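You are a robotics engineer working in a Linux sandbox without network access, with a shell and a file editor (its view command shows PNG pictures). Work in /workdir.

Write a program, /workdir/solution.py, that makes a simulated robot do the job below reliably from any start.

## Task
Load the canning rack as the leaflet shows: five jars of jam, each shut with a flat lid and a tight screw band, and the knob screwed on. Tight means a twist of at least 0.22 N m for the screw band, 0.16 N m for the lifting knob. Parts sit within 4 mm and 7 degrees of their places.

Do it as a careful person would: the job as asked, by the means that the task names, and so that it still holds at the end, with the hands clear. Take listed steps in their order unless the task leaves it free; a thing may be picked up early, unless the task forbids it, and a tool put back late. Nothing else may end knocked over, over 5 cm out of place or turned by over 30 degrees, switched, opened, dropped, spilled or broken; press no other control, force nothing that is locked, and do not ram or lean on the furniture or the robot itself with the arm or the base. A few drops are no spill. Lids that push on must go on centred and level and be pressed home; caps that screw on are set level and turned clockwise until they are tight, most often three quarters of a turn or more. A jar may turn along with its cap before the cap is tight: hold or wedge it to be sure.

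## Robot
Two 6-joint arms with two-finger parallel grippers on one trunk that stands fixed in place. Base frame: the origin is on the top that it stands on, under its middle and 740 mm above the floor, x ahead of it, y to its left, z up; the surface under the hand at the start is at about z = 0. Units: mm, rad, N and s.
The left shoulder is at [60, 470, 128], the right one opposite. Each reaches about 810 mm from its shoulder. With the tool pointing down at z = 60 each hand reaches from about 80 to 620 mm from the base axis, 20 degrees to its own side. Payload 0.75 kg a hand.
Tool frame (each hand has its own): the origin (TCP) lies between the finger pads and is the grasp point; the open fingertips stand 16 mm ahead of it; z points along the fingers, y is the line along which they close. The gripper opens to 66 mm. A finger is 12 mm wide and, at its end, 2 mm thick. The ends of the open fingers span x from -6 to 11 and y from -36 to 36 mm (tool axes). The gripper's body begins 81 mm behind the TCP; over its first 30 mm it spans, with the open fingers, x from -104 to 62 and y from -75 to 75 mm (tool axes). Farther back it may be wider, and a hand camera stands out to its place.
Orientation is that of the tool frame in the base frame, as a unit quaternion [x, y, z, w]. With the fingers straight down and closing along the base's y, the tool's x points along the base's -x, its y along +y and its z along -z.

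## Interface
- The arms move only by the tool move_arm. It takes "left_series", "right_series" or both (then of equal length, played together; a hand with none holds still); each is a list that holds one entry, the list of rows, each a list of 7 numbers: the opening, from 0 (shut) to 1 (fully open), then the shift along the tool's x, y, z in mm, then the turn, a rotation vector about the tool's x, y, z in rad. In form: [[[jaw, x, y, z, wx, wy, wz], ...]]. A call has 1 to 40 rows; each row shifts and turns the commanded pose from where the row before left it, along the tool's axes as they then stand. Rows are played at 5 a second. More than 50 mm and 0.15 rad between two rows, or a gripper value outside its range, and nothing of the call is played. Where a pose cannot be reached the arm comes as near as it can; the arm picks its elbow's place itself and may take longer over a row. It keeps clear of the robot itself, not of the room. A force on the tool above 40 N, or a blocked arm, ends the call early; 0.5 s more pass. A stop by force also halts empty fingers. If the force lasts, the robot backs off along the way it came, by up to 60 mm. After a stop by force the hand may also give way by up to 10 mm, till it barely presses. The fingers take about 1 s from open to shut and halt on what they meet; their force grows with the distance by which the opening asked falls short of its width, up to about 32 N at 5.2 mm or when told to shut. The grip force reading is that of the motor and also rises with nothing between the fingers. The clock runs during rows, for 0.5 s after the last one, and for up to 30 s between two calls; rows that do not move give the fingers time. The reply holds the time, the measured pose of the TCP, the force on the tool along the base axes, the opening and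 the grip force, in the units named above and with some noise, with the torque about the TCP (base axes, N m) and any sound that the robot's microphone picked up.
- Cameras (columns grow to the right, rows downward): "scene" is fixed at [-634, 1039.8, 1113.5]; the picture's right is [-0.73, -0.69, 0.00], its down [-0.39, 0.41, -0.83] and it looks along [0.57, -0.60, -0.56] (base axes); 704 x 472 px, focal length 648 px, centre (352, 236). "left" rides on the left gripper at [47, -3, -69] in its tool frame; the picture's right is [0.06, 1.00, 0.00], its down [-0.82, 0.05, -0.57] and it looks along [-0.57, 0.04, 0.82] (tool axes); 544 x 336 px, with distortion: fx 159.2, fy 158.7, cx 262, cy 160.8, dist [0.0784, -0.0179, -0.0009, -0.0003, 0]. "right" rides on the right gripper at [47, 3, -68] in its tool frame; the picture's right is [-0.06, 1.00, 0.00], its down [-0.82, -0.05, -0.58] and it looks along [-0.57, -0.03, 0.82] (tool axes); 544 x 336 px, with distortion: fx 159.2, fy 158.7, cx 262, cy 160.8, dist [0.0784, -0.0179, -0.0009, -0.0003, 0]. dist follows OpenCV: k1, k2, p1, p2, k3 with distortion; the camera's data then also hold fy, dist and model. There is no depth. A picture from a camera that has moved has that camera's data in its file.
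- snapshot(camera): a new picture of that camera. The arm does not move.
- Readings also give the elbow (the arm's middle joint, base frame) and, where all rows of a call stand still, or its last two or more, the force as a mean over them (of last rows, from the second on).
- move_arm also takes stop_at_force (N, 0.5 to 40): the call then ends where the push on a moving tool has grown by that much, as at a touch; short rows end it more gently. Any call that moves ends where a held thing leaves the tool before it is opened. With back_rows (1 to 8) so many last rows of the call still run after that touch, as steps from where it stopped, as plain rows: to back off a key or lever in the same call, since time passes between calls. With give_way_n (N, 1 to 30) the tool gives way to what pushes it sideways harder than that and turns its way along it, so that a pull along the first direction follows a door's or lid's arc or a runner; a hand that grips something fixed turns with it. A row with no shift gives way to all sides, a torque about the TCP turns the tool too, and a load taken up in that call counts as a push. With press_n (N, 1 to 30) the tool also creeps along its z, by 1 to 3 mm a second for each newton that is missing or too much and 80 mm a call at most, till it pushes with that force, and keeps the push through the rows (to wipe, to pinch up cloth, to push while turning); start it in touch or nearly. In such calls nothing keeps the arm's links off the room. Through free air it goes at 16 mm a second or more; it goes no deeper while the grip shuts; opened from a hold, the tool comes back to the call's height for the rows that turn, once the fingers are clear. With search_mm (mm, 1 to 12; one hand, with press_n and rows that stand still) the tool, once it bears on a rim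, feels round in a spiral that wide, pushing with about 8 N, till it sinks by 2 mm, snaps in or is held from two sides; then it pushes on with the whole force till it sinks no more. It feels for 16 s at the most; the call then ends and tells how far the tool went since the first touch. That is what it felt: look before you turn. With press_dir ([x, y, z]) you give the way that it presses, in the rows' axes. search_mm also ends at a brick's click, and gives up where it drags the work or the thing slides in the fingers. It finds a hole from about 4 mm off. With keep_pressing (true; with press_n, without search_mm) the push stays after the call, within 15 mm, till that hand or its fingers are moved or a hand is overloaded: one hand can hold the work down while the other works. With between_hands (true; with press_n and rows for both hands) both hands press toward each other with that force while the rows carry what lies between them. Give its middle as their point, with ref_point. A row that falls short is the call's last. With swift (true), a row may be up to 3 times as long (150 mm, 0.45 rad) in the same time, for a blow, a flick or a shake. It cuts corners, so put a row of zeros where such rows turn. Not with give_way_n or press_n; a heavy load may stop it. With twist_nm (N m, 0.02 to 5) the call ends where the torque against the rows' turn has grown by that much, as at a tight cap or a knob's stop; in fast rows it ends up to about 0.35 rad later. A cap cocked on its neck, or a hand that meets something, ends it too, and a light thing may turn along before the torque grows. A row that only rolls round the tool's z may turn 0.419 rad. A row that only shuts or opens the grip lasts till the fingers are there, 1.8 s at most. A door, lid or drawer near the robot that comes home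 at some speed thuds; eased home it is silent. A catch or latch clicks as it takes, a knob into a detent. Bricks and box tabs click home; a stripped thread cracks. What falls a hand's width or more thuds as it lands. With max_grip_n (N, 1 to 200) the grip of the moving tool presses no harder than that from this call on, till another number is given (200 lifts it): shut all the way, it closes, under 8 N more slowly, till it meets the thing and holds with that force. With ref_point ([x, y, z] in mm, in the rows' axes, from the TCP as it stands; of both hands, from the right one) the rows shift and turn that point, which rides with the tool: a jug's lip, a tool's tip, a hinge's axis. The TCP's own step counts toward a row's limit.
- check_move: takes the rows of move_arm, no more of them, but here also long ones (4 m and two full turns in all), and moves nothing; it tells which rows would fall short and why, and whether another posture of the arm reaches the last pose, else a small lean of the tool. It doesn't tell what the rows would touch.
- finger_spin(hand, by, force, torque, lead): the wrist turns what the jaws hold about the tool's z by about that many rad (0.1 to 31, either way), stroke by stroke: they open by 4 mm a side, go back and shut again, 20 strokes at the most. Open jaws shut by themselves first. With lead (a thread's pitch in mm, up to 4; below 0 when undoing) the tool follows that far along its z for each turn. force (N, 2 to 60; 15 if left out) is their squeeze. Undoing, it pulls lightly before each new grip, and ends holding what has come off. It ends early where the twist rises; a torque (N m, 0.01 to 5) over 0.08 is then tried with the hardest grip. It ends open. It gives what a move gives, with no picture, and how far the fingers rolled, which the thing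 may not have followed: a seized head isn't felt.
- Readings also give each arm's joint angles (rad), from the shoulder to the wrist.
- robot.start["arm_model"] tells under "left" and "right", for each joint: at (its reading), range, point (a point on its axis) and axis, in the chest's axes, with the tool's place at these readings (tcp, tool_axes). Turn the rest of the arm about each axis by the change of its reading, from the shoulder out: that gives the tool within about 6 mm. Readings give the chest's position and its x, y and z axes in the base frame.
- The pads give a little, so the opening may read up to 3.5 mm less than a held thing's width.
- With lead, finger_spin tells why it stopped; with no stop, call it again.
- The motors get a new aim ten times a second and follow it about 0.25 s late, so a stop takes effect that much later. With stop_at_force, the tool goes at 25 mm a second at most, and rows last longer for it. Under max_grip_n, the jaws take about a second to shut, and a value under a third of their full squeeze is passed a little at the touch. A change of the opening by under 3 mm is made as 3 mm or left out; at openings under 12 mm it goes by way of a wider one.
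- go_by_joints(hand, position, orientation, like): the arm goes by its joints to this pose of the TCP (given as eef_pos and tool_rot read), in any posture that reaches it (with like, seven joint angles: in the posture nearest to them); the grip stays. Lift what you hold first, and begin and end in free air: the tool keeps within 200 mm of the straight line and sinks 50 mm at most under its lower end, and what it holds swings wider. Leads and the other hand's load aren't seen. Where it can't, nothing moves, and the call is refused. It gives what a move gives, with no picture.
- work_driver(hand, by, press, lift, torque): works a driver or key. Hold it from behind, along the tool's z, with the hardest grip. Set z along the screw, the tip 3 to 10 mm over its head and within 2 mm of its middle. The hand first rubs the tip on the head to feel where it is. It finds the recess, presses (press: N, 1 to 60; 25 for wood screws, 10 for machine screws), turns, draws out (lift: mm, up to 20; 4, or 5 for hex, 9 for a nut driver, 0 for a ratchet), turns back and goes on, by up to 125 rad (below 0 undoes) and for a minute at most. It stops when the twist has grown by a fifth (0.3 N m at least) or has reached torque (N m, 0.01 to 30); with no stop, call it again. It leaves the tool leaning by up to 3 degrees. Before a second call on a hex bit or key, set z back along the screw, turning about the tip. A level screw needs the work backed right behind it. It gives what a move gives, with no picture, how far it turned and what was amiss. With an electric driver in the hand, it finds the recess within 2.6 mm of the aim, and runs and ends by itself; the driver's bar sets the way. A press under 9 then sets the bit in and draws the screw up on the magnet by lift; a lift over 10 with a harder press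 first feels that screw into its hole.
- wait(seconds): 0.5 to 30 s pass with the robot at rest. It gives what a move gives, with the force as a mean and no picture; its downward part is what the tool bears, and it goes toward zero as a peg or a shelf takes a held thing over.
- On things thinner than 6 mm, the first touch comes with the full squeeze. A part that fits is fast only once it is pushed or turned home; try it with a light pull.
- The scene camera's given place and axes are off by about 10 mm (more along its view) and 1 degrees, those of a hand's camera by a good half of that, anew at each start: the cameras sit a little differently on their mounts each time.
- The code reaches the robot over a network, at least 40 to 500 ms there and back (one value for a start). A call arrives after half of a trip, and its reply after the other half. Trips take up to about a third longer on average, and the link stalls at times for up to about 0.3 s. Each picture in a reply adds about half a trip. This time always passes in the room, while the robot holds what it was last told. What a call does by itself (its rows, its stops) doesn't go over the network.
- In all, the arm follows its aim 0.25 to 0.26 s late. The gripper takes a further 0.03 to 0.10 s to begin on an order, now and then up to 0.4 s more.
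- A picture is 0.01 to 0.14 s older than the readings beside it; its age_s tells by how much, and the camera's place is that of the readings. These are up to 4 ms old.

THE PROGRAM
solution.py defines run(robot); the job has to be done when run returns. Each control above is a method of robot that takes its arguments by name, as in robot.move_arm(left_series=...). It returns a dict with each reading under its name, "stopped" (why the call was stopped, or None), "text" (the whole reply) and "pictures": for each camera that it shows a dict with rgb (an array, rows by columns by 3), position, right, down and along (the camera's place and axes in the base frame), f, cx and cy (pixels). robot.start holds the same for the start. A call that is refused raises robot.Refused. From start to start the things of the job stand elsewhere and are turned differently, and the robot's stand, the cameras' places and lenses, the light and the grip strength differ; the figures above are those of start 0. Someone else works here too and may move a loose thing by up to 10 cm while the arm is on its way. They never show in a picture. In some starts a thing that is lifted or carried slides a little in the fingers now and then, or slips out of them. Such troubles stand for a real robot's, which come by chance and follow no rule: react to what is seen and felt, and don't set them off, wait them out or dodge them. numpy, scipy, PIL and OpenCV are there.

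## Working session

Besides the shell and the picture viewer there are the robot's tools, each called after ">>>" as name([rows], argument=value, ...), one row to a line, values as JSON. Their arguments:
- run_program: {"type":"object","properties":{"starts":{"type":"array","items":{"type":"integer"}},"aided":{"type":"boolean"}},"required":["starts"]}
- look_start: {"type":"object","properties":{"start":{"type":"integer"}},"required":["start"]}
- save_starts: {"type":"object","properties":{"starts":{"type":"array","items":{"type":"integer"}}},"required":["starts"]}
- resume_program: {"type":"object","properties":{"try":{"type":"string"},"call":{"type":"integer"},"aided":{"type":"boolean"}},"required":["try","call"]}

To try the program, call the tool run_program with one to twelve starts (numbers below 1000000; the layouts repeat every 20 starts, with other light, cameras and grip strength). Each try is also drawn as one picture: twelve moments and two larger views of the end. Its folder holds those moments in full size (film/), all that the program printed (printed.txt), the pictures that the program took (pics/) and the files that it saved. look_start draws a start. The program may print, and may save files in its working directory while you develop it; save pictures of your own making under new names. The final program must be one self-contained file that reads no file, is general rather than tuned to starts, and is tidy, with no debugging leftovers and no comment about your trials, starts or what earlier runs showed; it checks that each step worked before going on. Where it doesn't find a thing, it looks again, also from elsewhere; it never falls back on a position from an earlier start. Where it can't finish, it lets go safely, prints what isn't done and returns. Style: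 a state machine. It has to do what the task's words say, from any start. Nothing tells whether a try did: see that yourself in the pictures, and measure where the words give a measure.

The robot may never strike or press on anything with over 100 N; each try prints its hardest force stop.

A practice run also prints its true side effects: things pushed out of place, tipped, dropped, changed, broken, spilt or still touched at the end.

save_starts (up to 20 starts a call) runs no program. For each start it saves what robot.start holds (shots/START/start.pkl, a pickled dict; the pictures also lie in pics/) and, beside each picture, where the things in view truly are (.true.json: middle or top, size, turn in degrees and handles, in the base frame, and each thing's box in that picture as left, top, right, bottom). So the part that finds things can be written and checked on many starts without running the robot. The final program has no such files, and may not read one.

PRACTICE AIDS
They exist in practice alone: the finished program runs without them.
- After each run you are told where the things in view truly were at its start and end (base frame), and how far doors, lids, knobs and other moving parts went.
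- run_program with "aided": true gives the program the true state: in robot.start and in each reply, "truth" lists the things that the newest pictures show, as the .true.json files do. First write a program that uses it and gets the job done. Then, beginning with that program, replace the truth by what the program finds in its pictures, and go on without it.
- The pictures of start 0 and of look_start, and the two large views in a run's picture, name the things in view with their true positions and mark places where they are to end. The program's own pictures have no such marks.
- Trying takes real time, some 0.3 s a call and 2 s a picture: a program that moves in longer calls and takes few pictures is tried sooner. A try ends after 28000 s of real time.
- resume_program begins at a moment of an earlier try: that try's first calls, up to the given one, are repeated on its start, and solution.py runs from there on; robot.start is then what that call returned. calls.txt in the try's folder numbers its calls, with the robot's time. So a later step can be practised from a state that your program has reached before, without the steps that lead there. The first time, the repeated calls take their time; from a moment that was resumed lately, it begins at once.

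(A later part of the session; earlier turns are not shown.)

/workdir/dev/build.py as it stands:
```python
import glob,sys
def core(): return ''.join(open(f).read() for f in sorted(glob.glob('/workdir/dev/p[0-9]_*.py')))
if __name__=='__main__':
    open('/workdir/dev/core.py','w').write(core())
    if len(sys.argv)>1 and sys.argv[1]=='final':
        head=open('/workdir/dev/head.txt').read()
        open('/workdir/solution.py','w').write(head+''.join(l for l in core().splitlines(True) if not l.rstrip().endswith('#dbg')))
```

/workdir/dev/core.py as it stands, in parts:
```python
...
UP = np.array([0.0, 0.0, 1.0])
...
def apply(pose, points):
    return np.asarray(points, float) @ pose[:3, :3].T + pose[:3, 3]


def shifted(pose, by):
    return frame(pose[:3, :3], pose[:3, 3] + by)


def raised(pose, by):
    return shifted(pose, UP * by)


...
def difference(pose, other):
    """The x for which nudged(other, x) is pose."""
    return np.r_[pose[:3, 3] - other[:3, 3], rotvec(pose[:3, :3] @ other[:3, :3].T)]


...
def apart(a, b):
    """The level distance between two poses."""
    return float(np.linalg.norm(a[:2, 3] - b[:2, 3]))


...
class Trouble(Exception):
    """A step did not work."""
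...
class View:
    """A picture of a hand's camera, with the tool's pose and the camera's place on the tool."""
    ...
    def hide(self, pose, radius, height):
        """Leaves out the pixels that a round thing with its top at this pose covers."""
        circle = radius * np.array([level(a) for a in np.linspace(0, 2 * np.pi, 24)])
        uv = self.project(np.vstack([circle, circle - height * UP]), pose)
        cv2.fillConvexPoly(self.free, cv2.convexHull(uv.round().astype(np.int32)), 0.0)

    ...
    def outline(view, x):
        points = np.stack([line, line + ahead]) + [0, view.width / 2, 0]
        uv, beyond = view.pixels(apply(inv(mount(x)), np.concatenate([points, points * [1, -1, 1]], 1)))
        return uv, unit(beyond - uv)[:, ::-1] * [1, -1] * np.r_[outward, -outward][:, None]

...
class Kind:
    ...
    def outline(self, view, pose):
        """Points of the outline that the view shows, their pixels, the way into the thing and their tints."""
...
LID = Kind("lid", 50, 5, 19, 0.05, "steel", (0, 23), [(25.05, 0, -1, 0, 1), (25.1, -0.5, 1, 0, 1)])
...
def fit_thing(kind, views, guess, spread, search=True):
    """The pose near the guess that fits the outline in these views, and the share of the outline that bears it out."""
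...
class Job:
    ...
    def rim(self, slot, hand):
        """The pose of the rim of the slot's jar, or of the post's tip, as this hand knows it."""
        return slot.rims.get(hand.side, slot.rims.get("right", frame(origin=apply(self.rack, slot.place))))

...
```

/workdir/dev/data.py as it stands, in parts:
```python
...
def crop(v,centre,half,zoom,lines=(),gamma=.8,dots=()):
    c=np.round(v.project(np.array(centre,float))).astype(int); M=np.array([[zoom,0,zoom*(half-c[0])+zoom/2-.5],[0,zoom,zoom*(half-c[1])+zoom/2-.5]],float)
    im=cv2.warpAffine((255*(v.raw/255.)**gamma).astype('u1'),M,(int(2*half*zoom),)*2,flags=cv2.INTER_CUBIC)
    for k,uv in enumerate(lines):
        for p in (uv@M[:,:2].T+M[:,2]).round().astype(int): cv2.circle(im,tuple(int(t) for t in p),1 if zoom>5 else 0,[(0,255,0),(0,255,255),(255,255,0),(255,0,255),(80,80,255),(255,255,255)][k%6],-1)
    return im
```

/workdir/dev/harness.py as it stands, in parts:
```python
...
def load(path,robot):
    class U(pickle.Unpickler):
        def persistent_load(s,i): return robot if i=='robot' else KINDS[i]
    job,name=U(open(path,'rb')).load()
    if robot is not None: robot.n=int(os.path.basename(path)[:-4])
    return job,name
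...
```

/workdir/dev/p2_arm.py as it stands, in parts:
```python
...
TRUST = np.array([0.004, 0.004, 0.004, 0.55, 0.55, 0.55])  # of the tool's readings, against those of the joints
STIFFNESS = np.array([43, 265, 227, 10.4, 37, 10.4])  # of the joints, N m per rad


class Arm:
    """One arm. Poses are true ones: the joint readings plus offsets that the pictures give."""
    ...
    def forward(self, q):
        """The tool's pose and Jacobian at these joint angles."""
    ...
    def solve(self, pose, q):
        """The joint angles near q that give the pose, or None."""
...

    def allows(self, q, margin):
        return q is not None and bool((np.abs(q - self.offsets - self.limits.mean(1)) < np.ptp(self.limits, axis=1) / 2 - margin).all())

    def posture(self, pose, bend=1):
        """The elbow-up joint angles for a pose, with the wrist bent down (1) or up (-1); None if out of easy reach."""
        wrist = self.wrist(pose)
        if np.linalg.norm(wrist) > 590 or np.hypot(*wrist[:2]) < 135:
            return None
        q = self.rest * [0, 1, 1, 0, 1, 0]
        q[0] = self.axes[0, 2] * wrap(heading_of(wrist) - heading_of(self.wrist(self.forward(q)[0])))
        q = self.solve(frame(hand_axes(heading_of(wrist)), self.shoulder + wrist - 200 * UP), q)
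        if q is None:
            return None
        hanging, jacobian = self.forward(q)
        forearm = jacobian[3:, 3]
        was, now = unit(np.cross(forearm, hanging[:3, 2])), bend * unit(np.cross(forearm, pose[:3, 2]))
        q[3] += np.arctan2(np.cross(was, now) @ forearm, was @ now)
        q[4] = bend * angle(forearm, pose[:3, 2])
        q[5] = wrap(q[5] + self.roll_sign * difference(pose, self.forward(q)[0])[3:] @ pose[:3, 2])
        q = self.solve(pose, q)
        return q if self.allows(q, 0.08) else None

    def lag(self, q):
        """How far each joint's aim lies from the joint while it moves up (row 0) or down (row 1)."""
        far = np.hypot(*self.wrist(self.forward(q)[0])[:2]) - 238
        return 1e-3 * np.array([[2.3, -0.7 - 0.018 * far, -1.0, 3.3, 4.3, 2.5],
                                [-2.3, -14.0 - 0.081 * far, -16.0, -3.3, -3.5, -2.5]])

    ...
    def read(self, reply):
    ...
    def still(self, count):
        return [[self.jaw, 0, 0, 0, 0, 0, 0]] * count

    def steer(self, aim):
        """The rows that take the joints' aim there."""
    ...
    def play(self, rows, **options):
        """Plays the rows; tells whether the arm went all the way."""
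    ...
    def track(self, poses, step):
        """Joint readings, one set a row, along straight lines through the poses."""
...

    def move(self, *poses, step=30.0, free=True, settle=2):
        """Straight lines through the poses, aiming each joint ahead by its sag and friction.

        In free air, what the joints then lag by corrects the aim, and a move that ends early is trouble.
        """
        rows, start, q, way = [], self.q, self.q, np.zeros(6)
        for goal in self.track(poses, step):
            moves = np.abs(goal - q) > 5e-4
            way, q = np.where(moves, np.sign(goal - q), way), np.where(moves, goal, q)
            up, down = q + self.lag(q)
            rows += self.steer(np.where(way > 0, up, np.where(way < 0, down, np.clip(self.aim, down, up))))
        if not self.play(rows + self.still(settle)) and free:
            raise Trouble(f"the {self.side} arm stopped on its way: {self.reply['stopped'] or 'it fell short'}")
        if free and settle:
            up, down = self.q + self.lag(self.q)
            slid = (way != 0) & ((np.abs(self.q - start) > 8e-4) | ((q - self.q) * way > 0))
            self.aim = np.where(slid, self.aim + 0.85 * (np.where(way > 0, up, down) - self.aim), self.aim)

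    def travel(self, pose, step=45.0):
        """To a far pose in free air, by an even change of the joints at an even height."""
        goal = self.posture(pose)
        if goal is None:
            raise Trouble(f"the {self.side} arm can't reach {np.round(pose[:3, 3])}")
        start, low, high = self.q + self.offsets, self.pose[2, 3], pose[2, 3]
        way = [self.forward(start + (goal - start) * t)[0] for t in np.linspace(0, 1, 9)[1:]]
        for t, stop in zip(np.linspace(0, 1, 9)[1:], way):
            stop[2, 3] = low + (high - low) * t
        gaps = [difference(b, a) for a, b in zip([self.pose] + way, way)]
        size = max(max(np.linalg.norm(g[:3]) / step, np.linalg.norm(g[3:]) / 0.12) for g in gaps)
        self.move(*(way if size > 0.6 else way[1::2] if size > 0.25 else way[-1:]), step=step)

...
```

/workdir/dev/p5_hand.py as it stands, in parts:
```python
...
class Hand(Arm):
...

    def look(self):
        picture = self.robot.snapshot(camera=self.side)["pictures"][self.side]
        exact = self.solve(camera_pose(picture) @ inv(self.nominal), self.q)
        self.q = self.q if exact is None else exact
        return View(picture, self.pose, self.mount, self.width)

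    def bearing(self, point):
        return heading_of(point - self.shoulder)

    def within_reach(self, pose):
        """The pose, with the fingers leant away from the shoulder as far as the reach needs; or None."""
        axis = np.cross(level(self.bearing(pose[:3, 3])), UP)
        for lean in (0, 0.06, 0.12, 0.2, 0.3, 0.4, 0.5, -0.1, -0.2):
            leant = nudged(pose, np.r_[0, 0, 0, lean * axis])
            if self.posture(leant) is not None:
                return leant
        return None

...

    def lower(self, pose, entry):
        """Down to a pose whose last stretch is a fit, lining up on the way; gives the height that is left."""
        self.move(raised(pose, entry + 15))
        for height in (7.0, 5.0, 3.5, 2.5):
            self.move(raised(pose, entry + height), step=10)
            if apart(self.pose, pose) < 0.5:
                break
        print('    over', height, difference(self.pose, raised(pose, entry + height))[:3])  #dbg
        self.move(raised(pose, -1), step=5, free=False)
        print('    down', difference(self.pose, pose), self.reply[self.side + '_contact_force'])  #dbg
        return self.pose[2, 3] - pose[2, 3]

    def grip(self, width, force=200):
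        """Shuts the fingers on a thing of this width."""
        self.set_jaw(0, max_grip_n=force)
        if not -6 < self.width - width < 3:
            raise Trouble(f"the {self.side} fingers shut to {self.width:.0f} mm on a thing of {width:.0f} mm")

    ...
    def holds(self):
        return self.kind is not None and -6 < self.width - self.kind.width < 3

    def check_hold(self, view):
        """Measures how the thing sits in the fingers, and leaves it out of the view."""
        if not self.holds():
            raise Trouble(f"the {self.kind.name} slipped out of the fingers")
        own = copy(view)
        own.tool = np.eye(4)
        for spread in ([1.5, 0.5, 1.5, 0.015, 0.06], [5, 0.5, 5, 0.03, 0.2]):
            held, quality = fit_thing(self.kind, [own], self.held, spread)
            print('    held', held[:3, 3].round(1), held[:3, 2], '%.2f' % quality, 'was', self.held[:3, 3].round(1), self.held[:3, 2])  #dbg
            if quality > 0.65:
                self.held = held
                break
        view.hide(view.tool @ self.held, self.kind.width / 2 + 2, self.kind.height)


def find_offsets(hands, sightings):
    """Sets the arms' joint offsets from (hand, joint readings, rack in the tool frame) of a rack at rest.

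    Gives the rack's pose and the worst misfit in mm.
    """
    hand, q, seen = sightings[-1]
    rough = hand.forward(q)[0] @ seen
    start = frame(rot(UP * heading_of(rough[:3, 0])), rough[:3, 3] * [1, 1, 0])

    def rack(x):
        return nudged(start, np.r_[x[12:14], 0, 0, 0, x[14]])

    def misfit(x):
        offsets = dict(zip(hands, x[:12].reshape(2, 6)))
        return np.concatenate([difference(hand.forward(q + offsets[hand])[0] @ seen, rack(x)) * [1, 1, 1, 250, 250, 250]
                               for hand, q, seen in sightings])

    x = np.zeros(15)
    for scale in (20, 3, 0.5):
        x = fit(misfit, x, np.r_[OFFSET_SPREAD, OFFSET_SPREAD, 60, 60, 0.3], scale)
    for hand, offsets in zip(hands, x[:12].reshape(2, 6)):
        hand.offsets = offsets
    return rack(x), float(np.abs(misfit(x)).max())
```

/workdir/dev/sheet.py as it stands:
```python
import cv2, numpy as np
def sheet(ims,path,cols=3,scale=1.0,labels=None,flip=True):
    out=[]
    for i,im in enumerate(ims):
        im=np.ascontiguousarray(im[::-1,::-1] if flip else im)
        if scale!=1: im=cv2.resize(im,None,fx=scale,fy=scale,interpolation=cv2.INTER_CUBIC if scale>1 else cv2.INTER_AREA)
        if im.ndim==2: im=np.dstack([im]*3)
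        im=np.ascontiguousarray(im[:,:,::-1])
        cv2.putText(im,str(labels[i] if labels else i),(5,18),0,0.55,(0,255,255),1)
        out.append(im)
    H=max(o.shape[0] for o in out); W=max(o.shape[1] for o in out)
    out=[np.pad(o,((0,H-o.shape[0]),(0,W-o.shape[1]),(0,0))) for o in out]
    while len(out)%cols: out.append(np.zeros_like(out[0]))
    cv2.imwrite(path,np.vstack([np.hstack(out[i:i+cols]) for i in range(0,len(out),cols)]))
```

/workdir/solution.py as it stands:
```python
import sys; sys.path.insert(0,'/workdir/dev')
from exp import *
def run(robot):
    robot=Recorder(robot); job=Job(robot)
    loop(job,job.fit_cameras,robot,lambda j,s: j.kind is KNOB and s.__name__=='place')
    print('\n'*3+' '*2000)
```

View /workdir/start0/pics/000_scene.png

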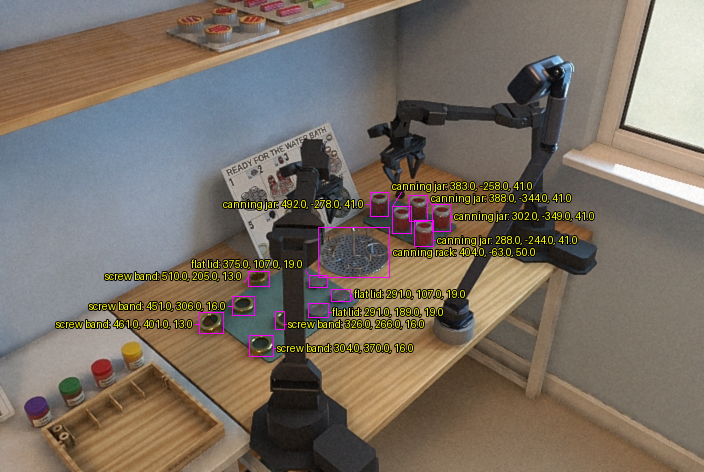

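```bash
cd /workdir/dev; mkdir -p old6; cp p*_*.py old6/; python3 - <<'E'
s=open('p2_arm.py').read()
s=s.replace('''STIFFNESS = np.array([43, 265, 227, 10.4, 37, 10.4])  # of the joints, N m per rad
''','''STIFFNESS = np.array([43, 265, 227, 10.4, 37, 10.4])  # of the joints, N m per rad
FINE = [1, 3, 4]  # the shoulder, and the two joints that swing the fingers
ELBOW_ROOM = 45.0  # how far out beside its shoulder an elbow may go; there may be a wall
''')
s=s.replace('''    def allows(self, q, margin):''','''    def elbow(self, q):
        """The elbow's place, from the shoulder."""
        return rot(self.axes[0] * (q[0] - self.rest[0])) @ rot(self.axes[1] * (q[1] - self.rest[1])) @ (self.pivots[2] - self.shoulder)

    def allows(self, q, margin):''')
s=s.replace('''        if q is None:
            return None
        hanging, jacobian''','''        if q is None or (self.elbow(q)[0] < 0 and self.elbow(q)[1] * np.sign(self.shoulder[1]) > ELBOW_ROOM):
            return None
        hanging, jacobian''')
s=s.replace('''    def lag(self, q):''','''    def inched(self, q, point, place):
        """The joint angles that take a point of the tool to the place by the fine joints alone."""
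        q = np.array(q)
        for _ in range(4):
            pose, jacobian = self.forward(q)
            slopes = jacobian[:3] + np.cross(jacobian[3:].T, pose[:3, :3] @ point).T
            q[FINE] += np.linalg.solve(slopes[:, FINE], place - apply(pose, point))
        return q

    def lag(self, q):''')
a=s.index('    def move(self'); b=s.index('    def travel(')
s=s[:a]+'''    def follow(self, track, free=True, settle=2):
        """Through these joint readings, aiming each joint ahead by its sag and friction.

        In free air, what the joints then lag by corrects the aim, and a move that ends early is trouble.
        """
        rows, start, q, way = [], self.q, self.q, np.zeros(6)
        for goal in track:
            moves = np.abs(goal - q) > 5e-4
            way, q = np.where(moves, np.sign(goal - q), way), np.where(moves, goal, q)
            up, down = q + self.lag(q)
            rows += self.steer(np.where(way > 0, up, np.where(way < 0, down, np.clip(self.aim, down, up))))
        if not self.play(rows + self.still(settle)) and free:
            raise Trouble(f"the {self.side} arm stopped on its way: {self.reply['stopped'] or 'it fell short'}")
        if free and settle:
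            up, down = self.q + self.lag(self.q)
            slid = (way != 0) & ((np.abs(self.q - start) > 8e-4) | ((q - self.q) * way > 0))
            self.aim = np.where(slid, self.aim + 0.85 * (np.where(way > 0, up, down) - self.aim), self.aim)

    def move(self, *poses, step=30.0, free=True, settle=2):
        """Along straight lines through the poses."""
        self.follow(self.track(poses, step), free, settle)

    def inch(self, point, place, free=True):
        """Takes a point of the tool a short way down to the place. No big joint turns round, so friction spoils little."""
        start = apply(self.pose, point)
        shares = np.linspace(0, 1, int(np.linalg.norm(place - start) / 5) + 2)[1:]
        self.follow([self.inched(self.q + self.offsets, point, start + t * (place - start)) - self.offsets for t in shares], free)

'''+s[b:]
open('p2_arm.py','w').write(s)

s=open('p5_hand.py').read()
a=s.index('    def look(self)'); b=s.index('    def bearing(')
s=s[:a]+'''    def look(self):
        return View(self.robot.snapshot(camera=self.side)["pictures"][self.side], self.pose, self.mount, self.width)

'''+s[b:]
s=s.replace("for lean in (0, 0.06, 0.12, 0.2, 0.3, 0.4, 0.5, -0.1, -0.2):","for lean in (0, 0.06, -0.06, 0.12, -0.12, 0.2, -0.2, 0.3, -0.3, 0.4, -0.4, 0.5, -0.5, 0.65):")
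s=s.replace('"""The pose, with the fingers leant away from the shoulder as far as the reach needs; or None."""','"""The pose, with the fingers leant from or toward the shoulder as far as the reach needs; or None."""')
a=s.index('    def lower(self'); b=s.index('    def grip(')
s=s[:a]+'''    def line_up(self, pose, point, height):
        """Brings the tool over the pose, so that one of its points stands this high straight above its place."""
        place = apply(pose, point)
        goal = self.solve(pose, self.q + self.offsets)
        if goal is None:
            raise Trouble(f"the {self.side} arm can't reach {np.round(place)}")
        start = self.forward(self.inched(goal, point, place + (height + 10) * UP))[0]
        self.move(start, step=20)
        if apart(self.pose, start) > 3:
            self.move(start)
        for more in (4.5, 2.5, 1.2, 0):
            now = apply(self.pose, point) - place
            if now[2] < height - 0.5 or (more < 4 and np.hypot(*now[:2]) < 0.45):
                break
            self.inch(point, place + min(height + more, now[2] - 0.8) * UP)
            print('      inch', apply(self.pose, point) - place - (height + more) * UP)  #dbg

    def lower(self, pose, point, entry):
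        """Down to a pose whose last stretch is a fit, only pressing lightly; gives the height that is left."""
        self.line_up(pose, point, entry + 2.5)
        place = apply(pose, point)
        for height in np.linspace(entry, -1.5, int(np.clip(entry / 3, 1, 3)) + 2)[1:]:
            self.inch(point, place + height * UP, free=False)
            left = apply(self.pose, point) - place
            print('      down', '%.1f' % height, left, self.reply[self.side + '_contact_force'])  #dbg
            if left[2] > height + 2.2:
                break
        return left[2]

'''+s[b:]
s=s.replace("return self.kind is not None and -6 < self.width - self.kind.width < 3","return self.kind is not None and 0.45 * self.kind.width < self.width < self.kind.width + 5")
a=s.index('        own = copy(view)'); b=s.index('def find_offsets')
s=s[:a]+'''        own = copy(view)
        own.tool = np.eye(4)
        down = -self.held[:3, 2] * min(1.0, self.kind.height / 40)
        held, quality = fit_thing(self.kind, [own], self.held, [1.5, 0.5, 1.5, 0.015, 0.06])
        if quality < 0.8:
            fits = [fit_thing(self.kind, [own], shifted(self.held, slide * down), [4, 0.5, 4, 0.03, 0.2]) for slide in (0, 8, 16)]
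            held, quality = max([(held, quality + 0.05)] + fits, key=lambda f: f[1])
        print('    held', held[:3, 3].round(1), held[:3, 2], '%.2f' % quality, 'was', self.held[:3, 3].round(1), self.held[:3, 2], self.width)  #dbg
        if quality > 0.6:
            self.held = held
        view.hide(view.tool @ self.held, self.kind.width / 2 + 2, self.kind.height)
        return quality > 0.6


'''+s[b:]
s=s.replace('"""Measures how the thing sits in the fingers, and leaves it out of the view."""','"""Measures how the thing sits in the fingers and leaves it out of the view; tells whether it shows clearly."""')
open('p5_hand.py','w').write(s)
E
cat > rec.py <<'E'
import pickle, zlib, numpy as np
class Recorder:
    """wraps the robot; logs calls to rec.stream, one pickle each"""
    def __init__(s,robot,keep_truth=True):
        s._r=robot; s.start=robot.start; s.Refused=robot.Refused; s.tag=None; s.truth=robot.start.get('truth'); s.n=0
        s.f=open('rec.stream','wb'); pickle.dump(('start',{},robot.start),s.f)
    def __getattr__(s,name):
        f=getattr(s._r,name)
        def g(**k):
            r=f(**k); s.n+=1; pickle.dump((name,dict(k,tag=s.tag,n=s.n),r),s.f); s.f.flush()
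            if r.get('truth') is not None: s.truth=r['truth']
            return r
        return g
    def save(s): s.f.flush()
def read_log(d):
    import os
    if os.path.exists(d+'/rec.pkl'): return pickle.load(open(d+'/rec.pkl','rb'))
    out=[]
    with open(d+'/rec.stream','rb') as f:
        while True:
            try: out.append(pickle.load(f))
            except (EOFError,pickle.UnpicklingError): return out
def shots(path):
    """[(tag, side, picture, last move reply, truth)]"""
    log=pickle.load(open(path,'rb')); last=log[0][2]; out=[]
    for n,k,r in log[1:]:
        if n=='snapshot': out.append((k['tag'],k['camera'],r['pictures'][k['camera']],last,r.get('truth')))
        elif 'time' in r: last=r
    return log[0][2],out
E
grep -n "placed\|held\|near\| at \|down\|over" ../runs/016_start43/printed.txt | sed -n 1,140p | cut -c1-170
```

```text
8:    down [ 0.76 -0.83  0.41 -0.   -0.   -0.  ] -0.3688422422871205
14:    near [ 282.5 -202.9   73.2] [ 0.01 -0.    1.  ] 0.96 1.00 0.0
15:    at [ 0.84  0.31  0.38 -0.   -0.    0.  ]
16:    held [ 4.6 -0.1 -7.9] [ 0.01 -0.   -1.  ] 0.97 was [ 3.3  0.  -7.6] [-0. -0. -1.]
18:    held [ 4.7  0.  -8. ] [ 0.01 -0.   -1.  ] 0.92 was [ 4.6 -0.1 -7.9] [ 0.01 -0.   -1.  ]
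20:    over 5.0 [ 0.26 -0.4  -0.25]
21:    down [-0.12  0.16  0.71 -0.    0.   -0.  ] [-0.2, 2.4, 8.7]
23:    placed [255.4  16.1  73.9] [ 0.49  0.41  1.94 -0.02  0.03] 0.97 1.00
28:    near [ 366.2 -203.8   73.1] [ 0.01 -0.01  1.  ] 0.93 1.00 0.0
29:    at [-0.09  0.58 -0.5  -0.   -0.    0.  ]
30:    held [ 4.   0.1 -8.9] [ 0.02  0.   -1.  ] 0.88 was [ 2.3  0.  -8.3] [-0. -0. -1.]
32:    held [ 3.8  0.  -8.5] [ 0.02  0.   -1.  ] 0.94 was [ 4.   0.1 -8.9] [ 0.02  0.   -1.  ]
34:    over 5.0 [-0.1  -0.04 -1.72]
35:    down [ 0.82  1.22  1.33  0.    0.   -0.  ] [0.3, 1.6, 8.0]
37:    placed [173.4  27.2  74.4] [ 1.54  1.21  2.41 -0.01 -0.01] 0.92 1.00
42:    near [ 256.6 -316.    71.8] [-0.02 -0.01  1.  ] 0.93 1.00 0.0
43:    at [ 0.84  1.18  0.1   0.01  0.   -0.  ]
44:    held [ 5.1 -0.5 -8.6] [ 0.02  0.01 -1.  ] 0.94 was [ 4.6  0.  -7.8] [-0.01  0.01 -1.  ]
46:    held [ 5.4 -0.3 -9.1] [ 0.02  0.   -1.  ] 0.91 was [ 5.1 -0.5 -8.6] [ 0.02  0.01 -1.  ]
48:    over 2.5 [-0.69  0.06 -0.93]
49:    down [-0.92 -0.85  0.52  0.01 -0.   -0.  ] [-1.3, -0.9, 4.0]
51:    placed [270.6 -63.3  73.2] [ 0.19 -0.21  1.22 -0.02  0.01] 0.92 1.00
56:    near [ 453.9 -206.9   73.2] [ 0.02 -0.01  1.  ] 0.96 1.00 0.0
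57:    at [ 2.19  0.19  1.56  0.   -0.    0.  ]
58:    held [ 5.5  0.4 -6.5] [ 0.01 -0.01 -1.  ] 0.98 was [ 5.   0.  -6.6] [-0.01 -0.   -1.  ]
60:    held [ 5.7  0.5 -6.7] [ 0. -0. -1.] 0.93 was [ 5.5  0.4 -6.5] [ 0.01 -0.01 -1.  ]
62:    over 2.5 [ 0.63 -0.62 -3.24]
63:    down [-0.16  2.02  1.53  0.01  0.    0.  ] [0.9, 1.1, 8.9]
65:    placed [140.4 -46.3  73.3] [ 0.49  2.35  1.26 -0.    0.03] 0.94 1.00
70:    near [ 376.9 -331.1   71.8] [-0.   -0.02  1.  ] 0.98 1.00 0.0
71:    at [ 1.06  0.26 -0.16 -0.   -0.    0.  ]
72:    held [ 4.7 -0.3 -9.1] [ 0.03 -0.01 -1.  ] 0.94 was [ 2.7  0.  -7.9] [ 0.   -0.01 -1.  ]
74:    held [ 4.6 -0.3 -9.1] [ 0.03 -0.01 -1.  ] 0.92 was [ 4.7 -0.3 -9.1] [ 0.03 -0.01 -1.  ]
76:    over 3.5 [ 0.13  0.45 -0.15]
77:    down [-0.44  0.95  0.45  0.   -0.    0.  ] [0.5, 1.0, 5.8]
79:    placed [ 200.1 -104.    72.2] [0.03 0.56 0.22 0.01 0.02] 0.93 1.00
91:    near [294.1 235.6  20.8] [ 0.   -0.02  1.  ] 1.00 1.00 0.16
92:    at [ 0.63 -0.41 -0.55 -0.    0.    0.  ]
93:    held [ 1.5 -0.1 13.8] [-0.1  -0.01 -0.99] 0.80 was [ 2.7  0.  11.8] [-0.16 -0.   -0.99]
96:    over 7.0 [-0.03  0.07 -0.85]
97:    down [-0.71 -0.26 -0.05 -0.    0.   -0.  ] [0.3, 0.7, 7.9]
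102:    near [378.1 232.2  21. ] [ 0.   -0.01  1.  ] 0.99 1.00 0.16
103:    at [-0.47  0.79 -1.7   0.01  0.01 -0.  ]
104:    held [-1.4  0.  11.6] [-0.13 -0.   -0.99] 0.96 was [-0.4  0.  10.4] [-0.14  0.   -0.99]
107:    over 5.0 [0.3  0.08 0.11]
108:    down [ 0.6  -0.61 -0.24 -0.   -0.    0.  ] [0.1, 0.2, 9.2]
113:    near [374.8 150.4  20.9] [ 0.   -0.01  1.  ] 0.87 1.00 0.16
114:    at [-1.38 -0.76 -1.   -0.    0.01  0.  ]
115:    held [ 0.2 -0.  12.7] [-0.15 -0.01 -0.99] 0.88 was [ 1.5  0.  11.9] [-0.16 -0.01 -0.99]
117:    held [ 0.2  0.2 13.3] [-0.12 -0.01 -0.99] 0.88 was [ 0.2 -0.  12.7] [-0.15 -0.01 -0.99]
119:    over 2.5 [ 0.41 -0.98 -0.79]
120:    down [-0.7  -0.46  0.91 -0.01 -0.   -0.  ] [5.5, -26.7, 2.1]
122:    placed [ 197.6 -100.2   77.4] [-1.    3.64  1.61 -0.03 -0.02] 0.66 0.97
127:    near [290.5 154.1  21.3] [ 0.02 -0.01  1.  ] 0.83 1.00 0.08
128:    at [ 1.79 -3.06  2.4  -0.   -0.    0.  ]
129:    TROUBLE the left arm stopped on its way: stopped in row 4 (left hand): the held thing left the tool; the commanded pose is now the measured one
134:    near [378.8 231.8  21.2] [ 0.01 -0.02  1.  ] 1.00 1.00 0.08
135:    at [-0.93  0.56 -1.2   0.    0.    0.  ]
136:    held [-0.1 -0.  12.6] [-0.07 -0.   -1.  ] 0.94 was [ 1.2  0.  11.7] [-0.08 -0.01 -1.  ]
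138:    held [ 0.7 -0.4 11.7] [-0.08 -0.02 -1.  ] 0.80 was [-0.1 -0.  12.6] [-0.07 -0.   -1.  ]
140:    over 2.5 [ 1.27 -0.05 -0.28]
141:    down [-1.3  -0.43  2.38 -0.01  0.    0.  ] [9.6, -21.2, 3.6]
143:    placed [269.5 -62.1  77.1] [-1.23  2.15  1.7  -0.03  0.  ] 0.79 1.00
148:    near [295.3 149.2  21.2] [0.03 0.02 1.  ] 0.87 1.00 0.0
149:    at [-0.61  0.38 -1.13  0.    0.    0.  ]
150:    held [ 1.1 -0.1 12.9] [ 0.    0.01 -1.  ] 0.98 was [ 1.9  0.  12.4] [ 0.    0.01 -1.  ]
152:    held [ 1.1 -0.  13.9] [ 0.05  0.03 -1.  ] 0.78 was [ 1.1 -0.1 12.9] [ 0.    0.01 -1.  ]
154:    over 2.5 [ 0.34  1.22 -5.46]
155:    down [ 0.28 -1.12  2.89 -0.01 -0.01  0.  ] [-1.7, 14.2, -1.1]
157:    placed [136.7 -47.2  75.4] [-2.35  0.55 -0.35 -0.   -0.  ] 0.48 1.00
162:    near [292.9 234.5  20.8] [ 0.02 -0.01  1.  ] 0.99 1.00 0.0
163:    at [-1.11  1.94 -0.42  0.01  0.01  0.  ]
164:    held [-0.9 -0.1 13. ] [ 0.02 -0.01 -1.  ] 0.96 was [ 0.1  0.  12.3] [ 0.01  0.   -1.  ]
166:    held [-1.1  0.2 13.5] [ 0.04 -0.   -1.  ] 0.72 was [-0.9 -0.1 13. ] [ 0.02 -0.01 -1.  ]
168:    over 2.5 [-0.43 -0.3   1.13]
169:    down [-1.96  1.11 -0.28  0.    0.01 -0.  ] [3.2, -9.7, 10.3]
171:    placed [253.1  16.5  76.8] [-1.88  0.63  1.65 -0.01 -0.01] 0.54 1.00
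176:    near [457.  147.6  20.5] [-0.01  0.03  1.  ] 0.87 1.00 0.0
177:    at [ 0.43 -0.4  -0.62 -0.    0.   -0.  ]
178:    held [ 3.2  0.  12.7] [ 0.01  0.01 -1.  ] 0.94 was [ 3.   0.  12.7] [-0.  0. -1.]
180:    held [ 3.7  0.2 11.8] [ 0.01  0.01 -1.  ] 0.63 was [ 3.2  0.  12.7] [ 0.01  0.01 -1.  ]
181:    held [ 3.7  0.1 11.7] [ 0.01 -0.02 -1.  ] 0.58 was [ 3.2  0.  12.7] [ 0.01  0.01 -1.  ]
183:    over 2.5 [-1.24  1.24 -1.56]
184:    down [ 0.48 -0.27  0.08 -0.   -0.    0.  ] [-0.1, 0.6, 5.3]
186:    placed [172.8  26.3  75.3] [-0.98  0.91  0.01 -0.01  0.01] 0.52 1.00
191:    near [298.  317.5  22.2] [ 0.   -0.01  1.  ] 0.88 1.00 0.16
192:    at [ 0.79 -0.34  0.11  0.    0.    0.  ]
193:    held [ 1.  -0.1  4.6] [-0.17 -0.   -0.99] 0.96 was [2.  0.  5.4] [-0.16  0.   -0.99]
195:    held [ 0.8 -0.   5.3] [-0.16 -0.   -0.99] 0.90 was [ 1.  -0.1  4.6] [-0.17 -0.   -0.99]
197:    over 2.5 [ 0.68 -0.3  -1.68]
198:    down [ 0.85 -1.09  9.59 -0.01  0.    0.  ] [4.8, -18.4, 5.2]
199:    held [0.9 0.1 4.7] [-0.18  0.   -0.98] 0.81 was [ 0.8 -0.   5.3] [-0.16 -0.   -0.99]
200:    over 7.0 [-0.44  0.2  -1.84]
201:    down [ 2.52 -2.45  5.34 -0.02 -0.01 -0.  ] [1.5, -8.6, 11.3]
202:    held [ 0.4 -0.2  3.7] [-0.2  -0.03 -0.98] 0.85 was [0.9 0.1 4.7] [-0.18  0.   -0.98]
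203:    over 2.5 [-0.57 -0.44  0.25]
204:    down [ 0.39 -2.33 -0.98  0.    0.01  0.  ] [-0.1, -1.6, 6.6]
206:    placed [ 198.9 -103.5   81.5] [ 0.3   0.32 -1.36 -0.    0.01] 0.83 0.73
211:    near [382.  313.8  21.6] [-0.01  0.    1.  ] 0.93 1.00 0.08
212:    at [-0.11 -1.12 -0.02  0.    0.    0.01]
213:    held [ 1.4 -0.1  2.9] [-0.09 -0.01 -1.  ] 1.00 was [2.2 0.  3.5] [-0.08 -0.01 -1.  ]
215:    held [1.5 0.2 2.7] [-0.09 -0.   -1.  ] 0.79 was [ 1.4 -0.1  2.9] [-0.09 -0.01 -1.  ]
217:    over 2.5 [-0.7  -0.2   2.24]
218:    down [ 0.15 -2.42 -0.48 -0.    0.   -0.  ] [-0.5, 0.7, 7.4]
220:    placed [269.1 -66.1  80.9] [-1.71 -1.86 -1.51 -0.   -0.  ] 0.81 0.88
225:    near [384.5 443.   20.6] [0.04 0.27 0.96] 1.00 1.00 0.0
226:    near [384.4 443.1  21.1] [0.02 0.26 0.96] 0.91 0.85 0.0
227:    at [-0.5   0.39 -0.42  0.   -0.    0.  ]
228:    held [4.4 0.1 3.8] [-0.06  0.02 -1.  ] 0.80 was [4.6 0.  4.1] [-0.01  0.   -1.  ]
230:    held [4.4 0.1 4.9] [-0.04  0.02 -1.  ] 0.75 was [4.4 0.1 3.8] [-0.06  0.02 -1.  ]
232:    over 2.5 [ 0.72  2.58 -1.77]
233:    down [-0.24 -3.66  4.88 -0.02 -0.   -0.  ] [1.4, -7.7, 11.8]
234:    held [5.2 0.4 3.3] [-0.02  0.01 -1.  ] 0.70 was [4.4 0.1 4.9] [-0.04  0.02 -1.  ]
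235:    over 2.5 [ 1.37  0.56 -2.07]
236:    down [-0.06 -1.47  6.6  -0.01 -0.   -0.  ] [0.9, -0.2, 11.0]
237:    held [5.9 0.4 3.1] [ 0.06  0.   -1.  ] 0.76 was [5.2 0.4 3.3] [-0.02  0.01 -1.  ]
238:    over 5.0 [0.17 0.14 1.66]
239:    down [ 0.08 -1.15  1.07 -0.   -0.01 -0.  ] [-0.4, -2.6, 8.1]
241:    placed [140.  -48.   84.7] [ 0.86 -0.24  2.01  0.22 -0.24] 0.60 0.00
246:    near [500.2 277.5  22.7] [ 0.   -0.01  1.  ] 0.93 0.80 0.0
247:    near [499.9 277.3  22. ] [ 0.02 -0.01  1.  ] 0.89 0.80 0.0
248:    at [-0.27 -0.49 -1.16  0.   -0.   -0.  ]
249:    held [3.4 0.2 3.1] [-0.01  0.01 -1.  ] 0.88 was [3.  0.  5.2] [-0. -0. -1.]
251:    held [ 3.4 -0.1  4. ] [-0.01  0.   -1.  ] 0.76 was [3.4 0.2 3.1] [-0.01  0.01 -1.  ]
253:    over 2.5 [-0.17  0.39 -0.49]
254:    down [ 1.03 -1.32  5.91 -0.01 -0.    0.01] [-1.2, 3.9, 8.2]
255:    held [3.5 0.  3.7] [ 0.05  0.   -1.  ] 0.57 was [ 3.4 -0.1  4. ] [-0.01  0.   -1.  ]
256:    held [3.6 0.  3.7] [ 0.05 -0.   -1.  ] 0.57 was [ 3.4 -0.1  4. ] [-0.01  0.   -1.  ]
257:    over 5.0 [-0.   -0.08 -0.03]
258:    down [ 0.13  0.13  2.66 -0.01 -0.01  0.01] [0.8, -2.9, 6.1]
260:    placed [253.3  17.6  86.9] [-1.61  1.67  4.72 -0.05 -0.03] 0.83 0.95
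265:    near [302.2 400.1  22.5] [0.03 0.   1.  ] 0.98 0.99 0.0
266:    at [ 0.78 -0.18  0.4  -0.    0.   -0.01]
267:    held [3.4 0.1 4.8] [-0.02 -0.01 -1.  ] 0.93 was [3.6 0.  5.3] [-0. -0. -1.]
269:    held [3.4 0.1 5.3] [-0.01 -0.01 -1.  ] 0.76 was [3.4 0.1 4.8] [-0.02 -0.01 -1.  ]
271:    over 3.5 [-0.18  0.05 -0.92]
272:    down [ 1.14 -0.54 -0.04 -0.   -0.01  0.  ] [3.1, -8.0, 9.2]
274:    placed [174.1  24.4  82.5] [ 0.32 -0.95  0.18  0.01 -0.04] 0.73 0.93
276:[472] run_down band 4 t=727
284:[495] run_down band 0 t=775
```

```bash
cd /workdir/dev; python3 build.py; cat > lidview.py <<'E'
from data import *
import harness, rec
def ckviews(d,state,kind=None):
    """(job at the state's start, view of each snapshot in that state, truth)"""
    log=rec.read_log(d); cks=sorted(glob.glob(d+'/ck/*.pkl'),key=lambda f:int(os.path.basename(f)[:-4])); n0=log[1][1].get('n',1)-1
    for f,g in zip(cks,cks[1:]):
        job,name=harness.load(f,None)
        if name!=state or (kind and job.kind is not kind): continue
        a,b=int(os.path.basename(f)[:-4]),int(os.path.basename(g)[:-4])
        for i,(n,k,r) in enumerate(log[a+1-n0:b+1-n0],a+1):
            if n=='snapshot':
                h=job.hands[k['camera']]; v=View(r['pictures'][h.side],h.pose,h.mount,h.width); v.raw=r['pictures'][h.side]['rgb']; v.n=i; v.hand=h
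                yield job,v,r.get('truth')
            elif 'time' in r:
                for h in job.hands.values(): h.read(r)
if __name__=='__main__':
    ims=[]
    for d in sys.argv[1:]:
        for job,v,T in ckviews(d,'inspect',LID):
            seat=raised(job.rim(job.slot,job.left),2.5); seen,q=fit_thing(LID,[v],seat,[2.5,2.5,.5,.01,.01]); print(difference(seen,seat)[:3],q)
            ims.append(crop(v,seat[:3,3]-5*UP,45,4,[LID.outline(v,seen)[1]]))
    sheet(ims[:12],'/workdir/v/a.png',4)
E
python3 lidview.py ../runs/016_start43 ../runs/016_start42
```

```text
[-5.42 -0.21  1.01] 0.42028985507246375
[0.26 1.83 1.72] 0.7910447761194029
[-0.46  0.13 -0.38] 0.5076923076923077
[-0.19  0.56  1.68] 0.5223880597014925
[0.64 0.29 0.04] 0.5303030303030303
[1.21 2.46 0.28] 0.7101449275362319
[-0.62  2.14  1.17] 0.6911764705882353
[2.07 2.06 0.26] 0.5757575757575758
[-0.73  1.04  0.07] 0.6515151515151515
```

View /workdir/v/a.png

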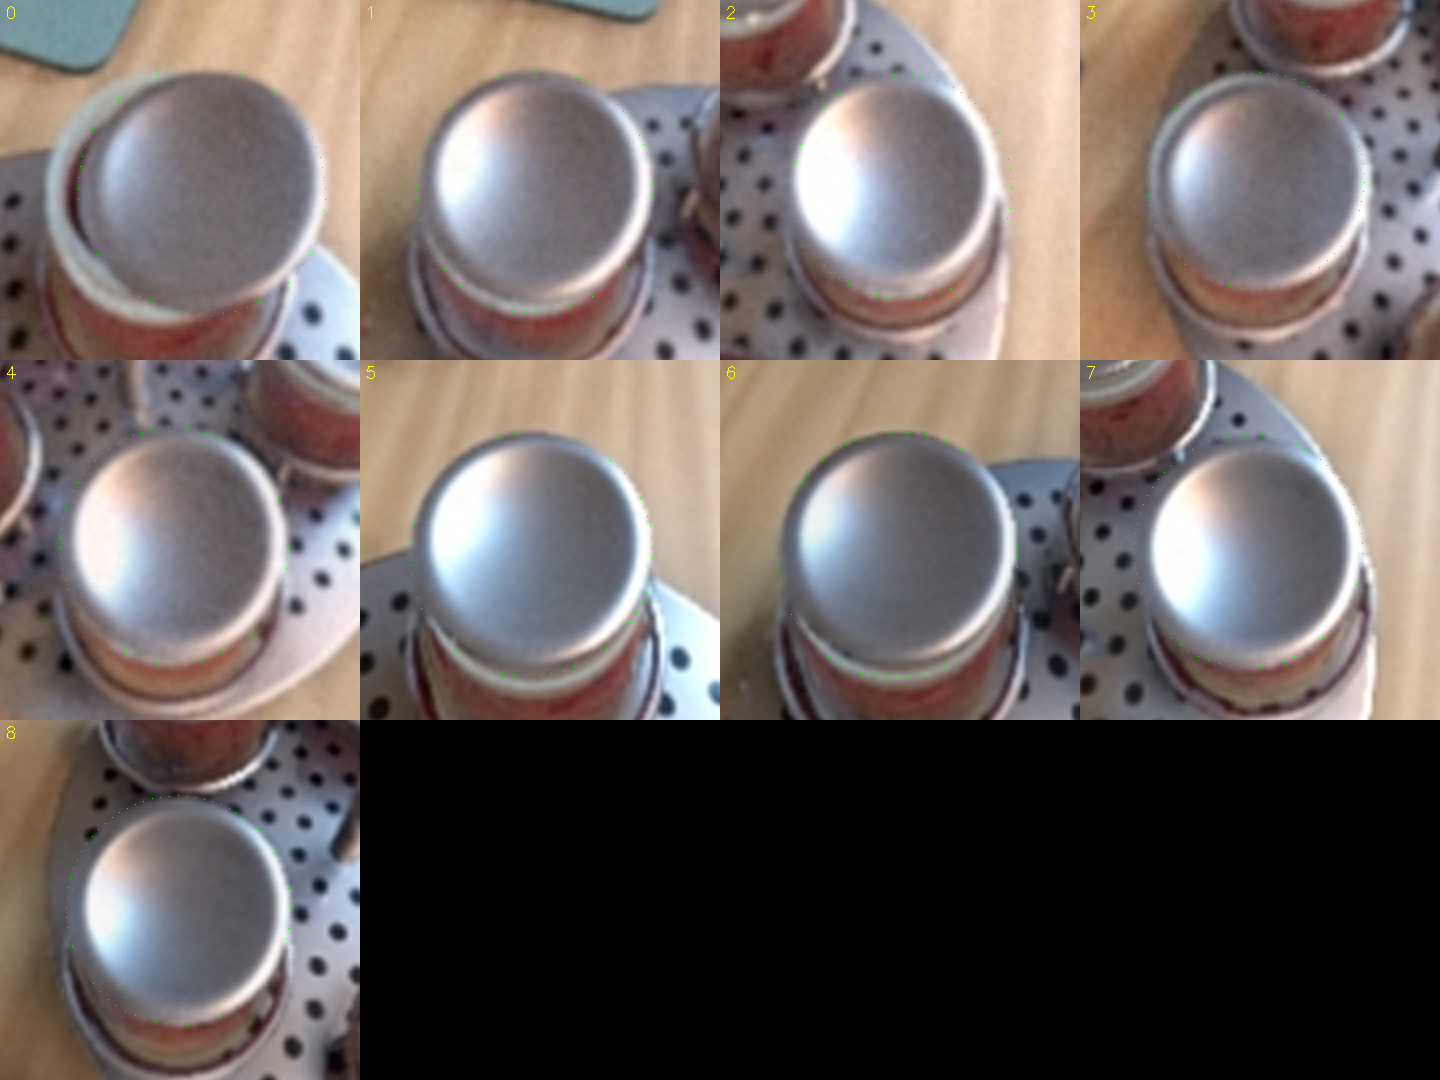

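```bash
cd /workdir/dev; sed -n 88,124p ../runs/016_start43/printed.txt | cut -c1-200; python3 - <<'E'
from data import *
import rec
log=rec.read_log('../runs/016_start43')
for i in list(range(186,198))+list(range(226,238))+list(range(280,292)):
    n,k,r=log[i]
    T=[(t['name'][-3:],t['centre'],t['tilt']) for t in r.get('truth') or [] if t['centre'][0]<300 and t['centre'][1]<60 and t['name'] in('flat lid',)]
    print(i,n,k['tag'],r.get('left_eef_pos'),r.get('left_width'),r.get('stopped'),T)
E
```

```text
[175] find lid 4 t=278
    guess [293.44 236.09  25.24] [-0.01 -0.01  1.  ] -0.7862009676674305
[180] pick lid 4 t=287
    near [294.1 235.6  20.8] [ 0.   -0.02  1.  ] 1.00 1.00 0.16
    at [ 0.63 -0.41 -0.55 -0.    0.    0.  ]
    held [ 1.5 -0.1 13.8] [-0.1  -0.01 -0.99] 0.80 was [ 2.7  0.  11.8] [-0.16 -0.   -0.99]
[187] place lid 4 t=298
    TROUBLE the lid's place can't be reached
    over 7.0 [-0.03  0.07 -0.85]
    down [-0.71 -0.26 -0.05 -0.    0.   -0.  ] [0.3, 0.7, 7.9]
[196] plan lid 4 t=312
[196] find lid 4 t=312
    guess [378.41 232.61  19.93] [-0.04 -0.02  1.  ] -0.6403908333778657
[198] pick lid 4 t=314
    near [378.1 232.2  21. ] [ 0.   -0.01  1.  ] 0.99 1.00 0.16
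    at [-0.47  0.79 -1.7   0.01  0.01 -0.  ]
    held [-1.4  0.  11.6] [-0.13 -0.   -0.99] 0.96 was [-0.4  0.  10.4] [-0.14  0.   -0.99]
[205] place lid 4 t=324
    TROUBLE the lid's place can't be reached
    over 5.0 [0.3  0.08 0.11]
    down [ 0.6  -0.61 -0.24 -0.   -0.    0.  ] [0.1, 0.2, 9.2]
[215] plan lid 4 t=340
[215] find lid 4 t=340
    guess [374.37 151.33  20.69] [-0.01  0.    1.  ] -0.7920222245139847
[217] pick lid 4 t=341
    near [374.8 150.4  20.9] [ 0.   -0.01  1.  ] 0.87 1.00 0.16
    at [-1.38 -0.76 -1.   -0.    0.01  0.  ]
    held [ 0.2 -0.  12.7] [-0.15 -0.01 -0.99] 0.88 was [ 1.5  0.  11.9] [-0.16 -0.01 -0.99]
[224] place lid 4 t=352
    held [ 0.2  0.2 13.3] [-0.12 -0.01 -0.99] 0.88 was [ 0.2 -0.  12.7] [-0.15 -0.01 -0.99]
    rack 34 35 [-1.07 -0.64  1.27  0.   -0.    0.  ]
    over 2.5 [ 0.41 -0.98 -0.79]
    down [-0.7  -0.46  0.91 -0.01 -0.   -0.  ] [5.5, -26.7, 2.1]
[235] inspect lid 4 t=369
    placed [ 197.6 -100.2   77.4] [-1.    3.64  1.61 -0.03 -0.02] 0.66 0.97
[236] plan lid 4 t=369
[236] find lid 0 t=369
186 move_arm pick [300.4, 228.6, 85.7] 48.8 None []
187 snapshot pick None None None []
188 move_arm recover [300.6, 228.4, 86.0] 48.8 None []
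189 move_arm recover [300.1, 231.5, 176.4] 48.8 None []
190 move_arm recover [300.6, 228.1, 177.3] 48.8 None []
191 move_arm recover [299.4, 227.6, 49.4] 48.8 None []
192 move_arm recover [299.2, 226.7, 41.3] 48.8 None []
193 move_arm recover [298.5, 226.4, 35.1] 48.8 None []
194 move_arm recover [298.5, 226.4, 35.1] 65.8 None []
195 move_arm recover [298.4, 228.5, 148.7] 65.8 None []
196 move_arm recover [298.5, 228.4, 149.0] 65.8 None []
197 move_arm find [382.1, 227.5, 145.5] 65.8 None []
226 move_arm place [193.3, -112.6, 151.5] 48.8 None [('lid', [200.0, -105.0, 134.0], 3)]
227 snapshot place None None None [('lid', [200.0, -105.0, 134.0], 3)]
228 move_arm place [198.8, -111.4, 108.5] 48.8 None [('lid', [205.0, -103.0, 92.0], 2)]
229 move_arm place [194.2, -111.6, 98.3] 48.8 None [('lid', [200.0, -103.0, 81.0], 3)]
230 move_arm place [196.0, -111.0, 98.4] 48.8 None [('lid', [202.0, -102.0, 82.0], 3)]
231 move_arm place [195.8, -111.1, 98.9] 48.8 None [('lid', [202.0, -102.0, 82.0], 2)]
232 move_arm place [195.7, -112.5, 95.1] 48.8 None [('lid', [202.0, -104.0, 78.0], 2)]
233 move_arm place [194.5, -111.9, 91.3] 48.8 None [('lid', [201.0, -103.0, 74.0], 2)]
234 move_arm place [192.7, -112.4, 91.3] 65.8 None [('lid', [206.0, -101.0, 76.0], 9)]
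235 move_arm place [192.6, -111.0, 147.0] 65.8 None [('lid', [196.0, -103.0, 74.0], 9)]
236 snapshot inspect None None None [('lid', [196.0, -103.0, 74.0], 9)]
237 move_arm find [295.0, 145.2, 144.4] 65.8 None [('lid', [196.0, -103.0, 74.0], 9)]
280 move_arm place [133.0, -58.7, 140.5] 48.8 None [('lid', [139.0, -47.0, 124.0], 1), ('lid', [196.0, -103.0, 74.0], 9), ('lid', [275.0, -64.0, 72.0], 0)]
281 snapshot place None None None [('lid', [139.0, -47.0, 124.0], 1), ('lid', [196.0, -103.0, 74.0], 9), ('lid', [275.0, -64.0, 72.0], 0)]
282 move_arm place [139.7, -56.6, 106.5] 48.8 None [('lid', [146.0, -44.0, 90.0], 3), ('lid', [196.0, -103.0, 74.0], 9), ('lid', [275.0, -64.0, 72.0], 0)]
283 move_arm place [134.9, -58.5, 101.8] 48.8 None [('lid', [141.0, -46.0, 85.0], 3), ('lid', [196.0, -103.0, 74.0], 9), ('lid', [275.0, -64.0, 72.0], 0)]
284 move_arm place [136.8, -57.6, 95.7] 48.8 None [('lid', [143.0, -45.0, 79.0], 3), ('lid', [196.0, -103.0, 74.0], 9), ('lid', [275.0, -64.0, 72.0], 0)]
285 move_arm place [137.2, -58.8, 100.2] 48.8 None [('lid', [143.0, -46.0, 84.0], 3), ('lid', [196.0, -103.0, 74.0], 9), ('lid', [275.0, -64.0, 72.0], 0)]
286 move_arm place [136.9, -57.1, 89.9] 48.8 None [('lid', [143.0, -45.0, 73.0], 3), ('lid', [196.0, -103.0, 74.0], 9), ('lid', [275.0, -64.0, 72.0], 0)]
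287 move_arm place [136.8, -59.6, 92.9] 48.8 None [('lid', [143.0, -47.0, 76.0], 3), ('lid', [196.0, -103.0, 74.0], 9), ('lid', [275.0, -64.0, 72.0], 0)]
288 move_arm place [137.1, -60.0, 94.8] 65.8 None [('lid', [145.0, -47.0, 72.0], 0), ('lid', [196.0, -103.0, 74.0], 8), ('lid', [275.0, -64.0, 72.0], 0)]
289 move_arm place [136.6, -58.6, 149.9] 65.8 None [('lid', [145.0, -47.0, 72.0], 0), ('lid', [196.0, -103.0, 74.0], 8), ('lid', [275.0, -64.0, 72.0], 0)]
290 snapshot inspect None None None [('lid', [145.0, -47.0, 72.0], 0), ('lid', [196.0, -103.0, 74.0], 8), ('lid', [275.0, -64.0, 72.0], 0)]
291 move_arm find [296.0, 227.1, 148.8] 65.8 None [('lid', [145.0, -47.0, 72.0], 0), ('lid', [196.0, -103.0, 74.0], 8), ('lid', [275.0, -64.0, 72.0], 0)]
```

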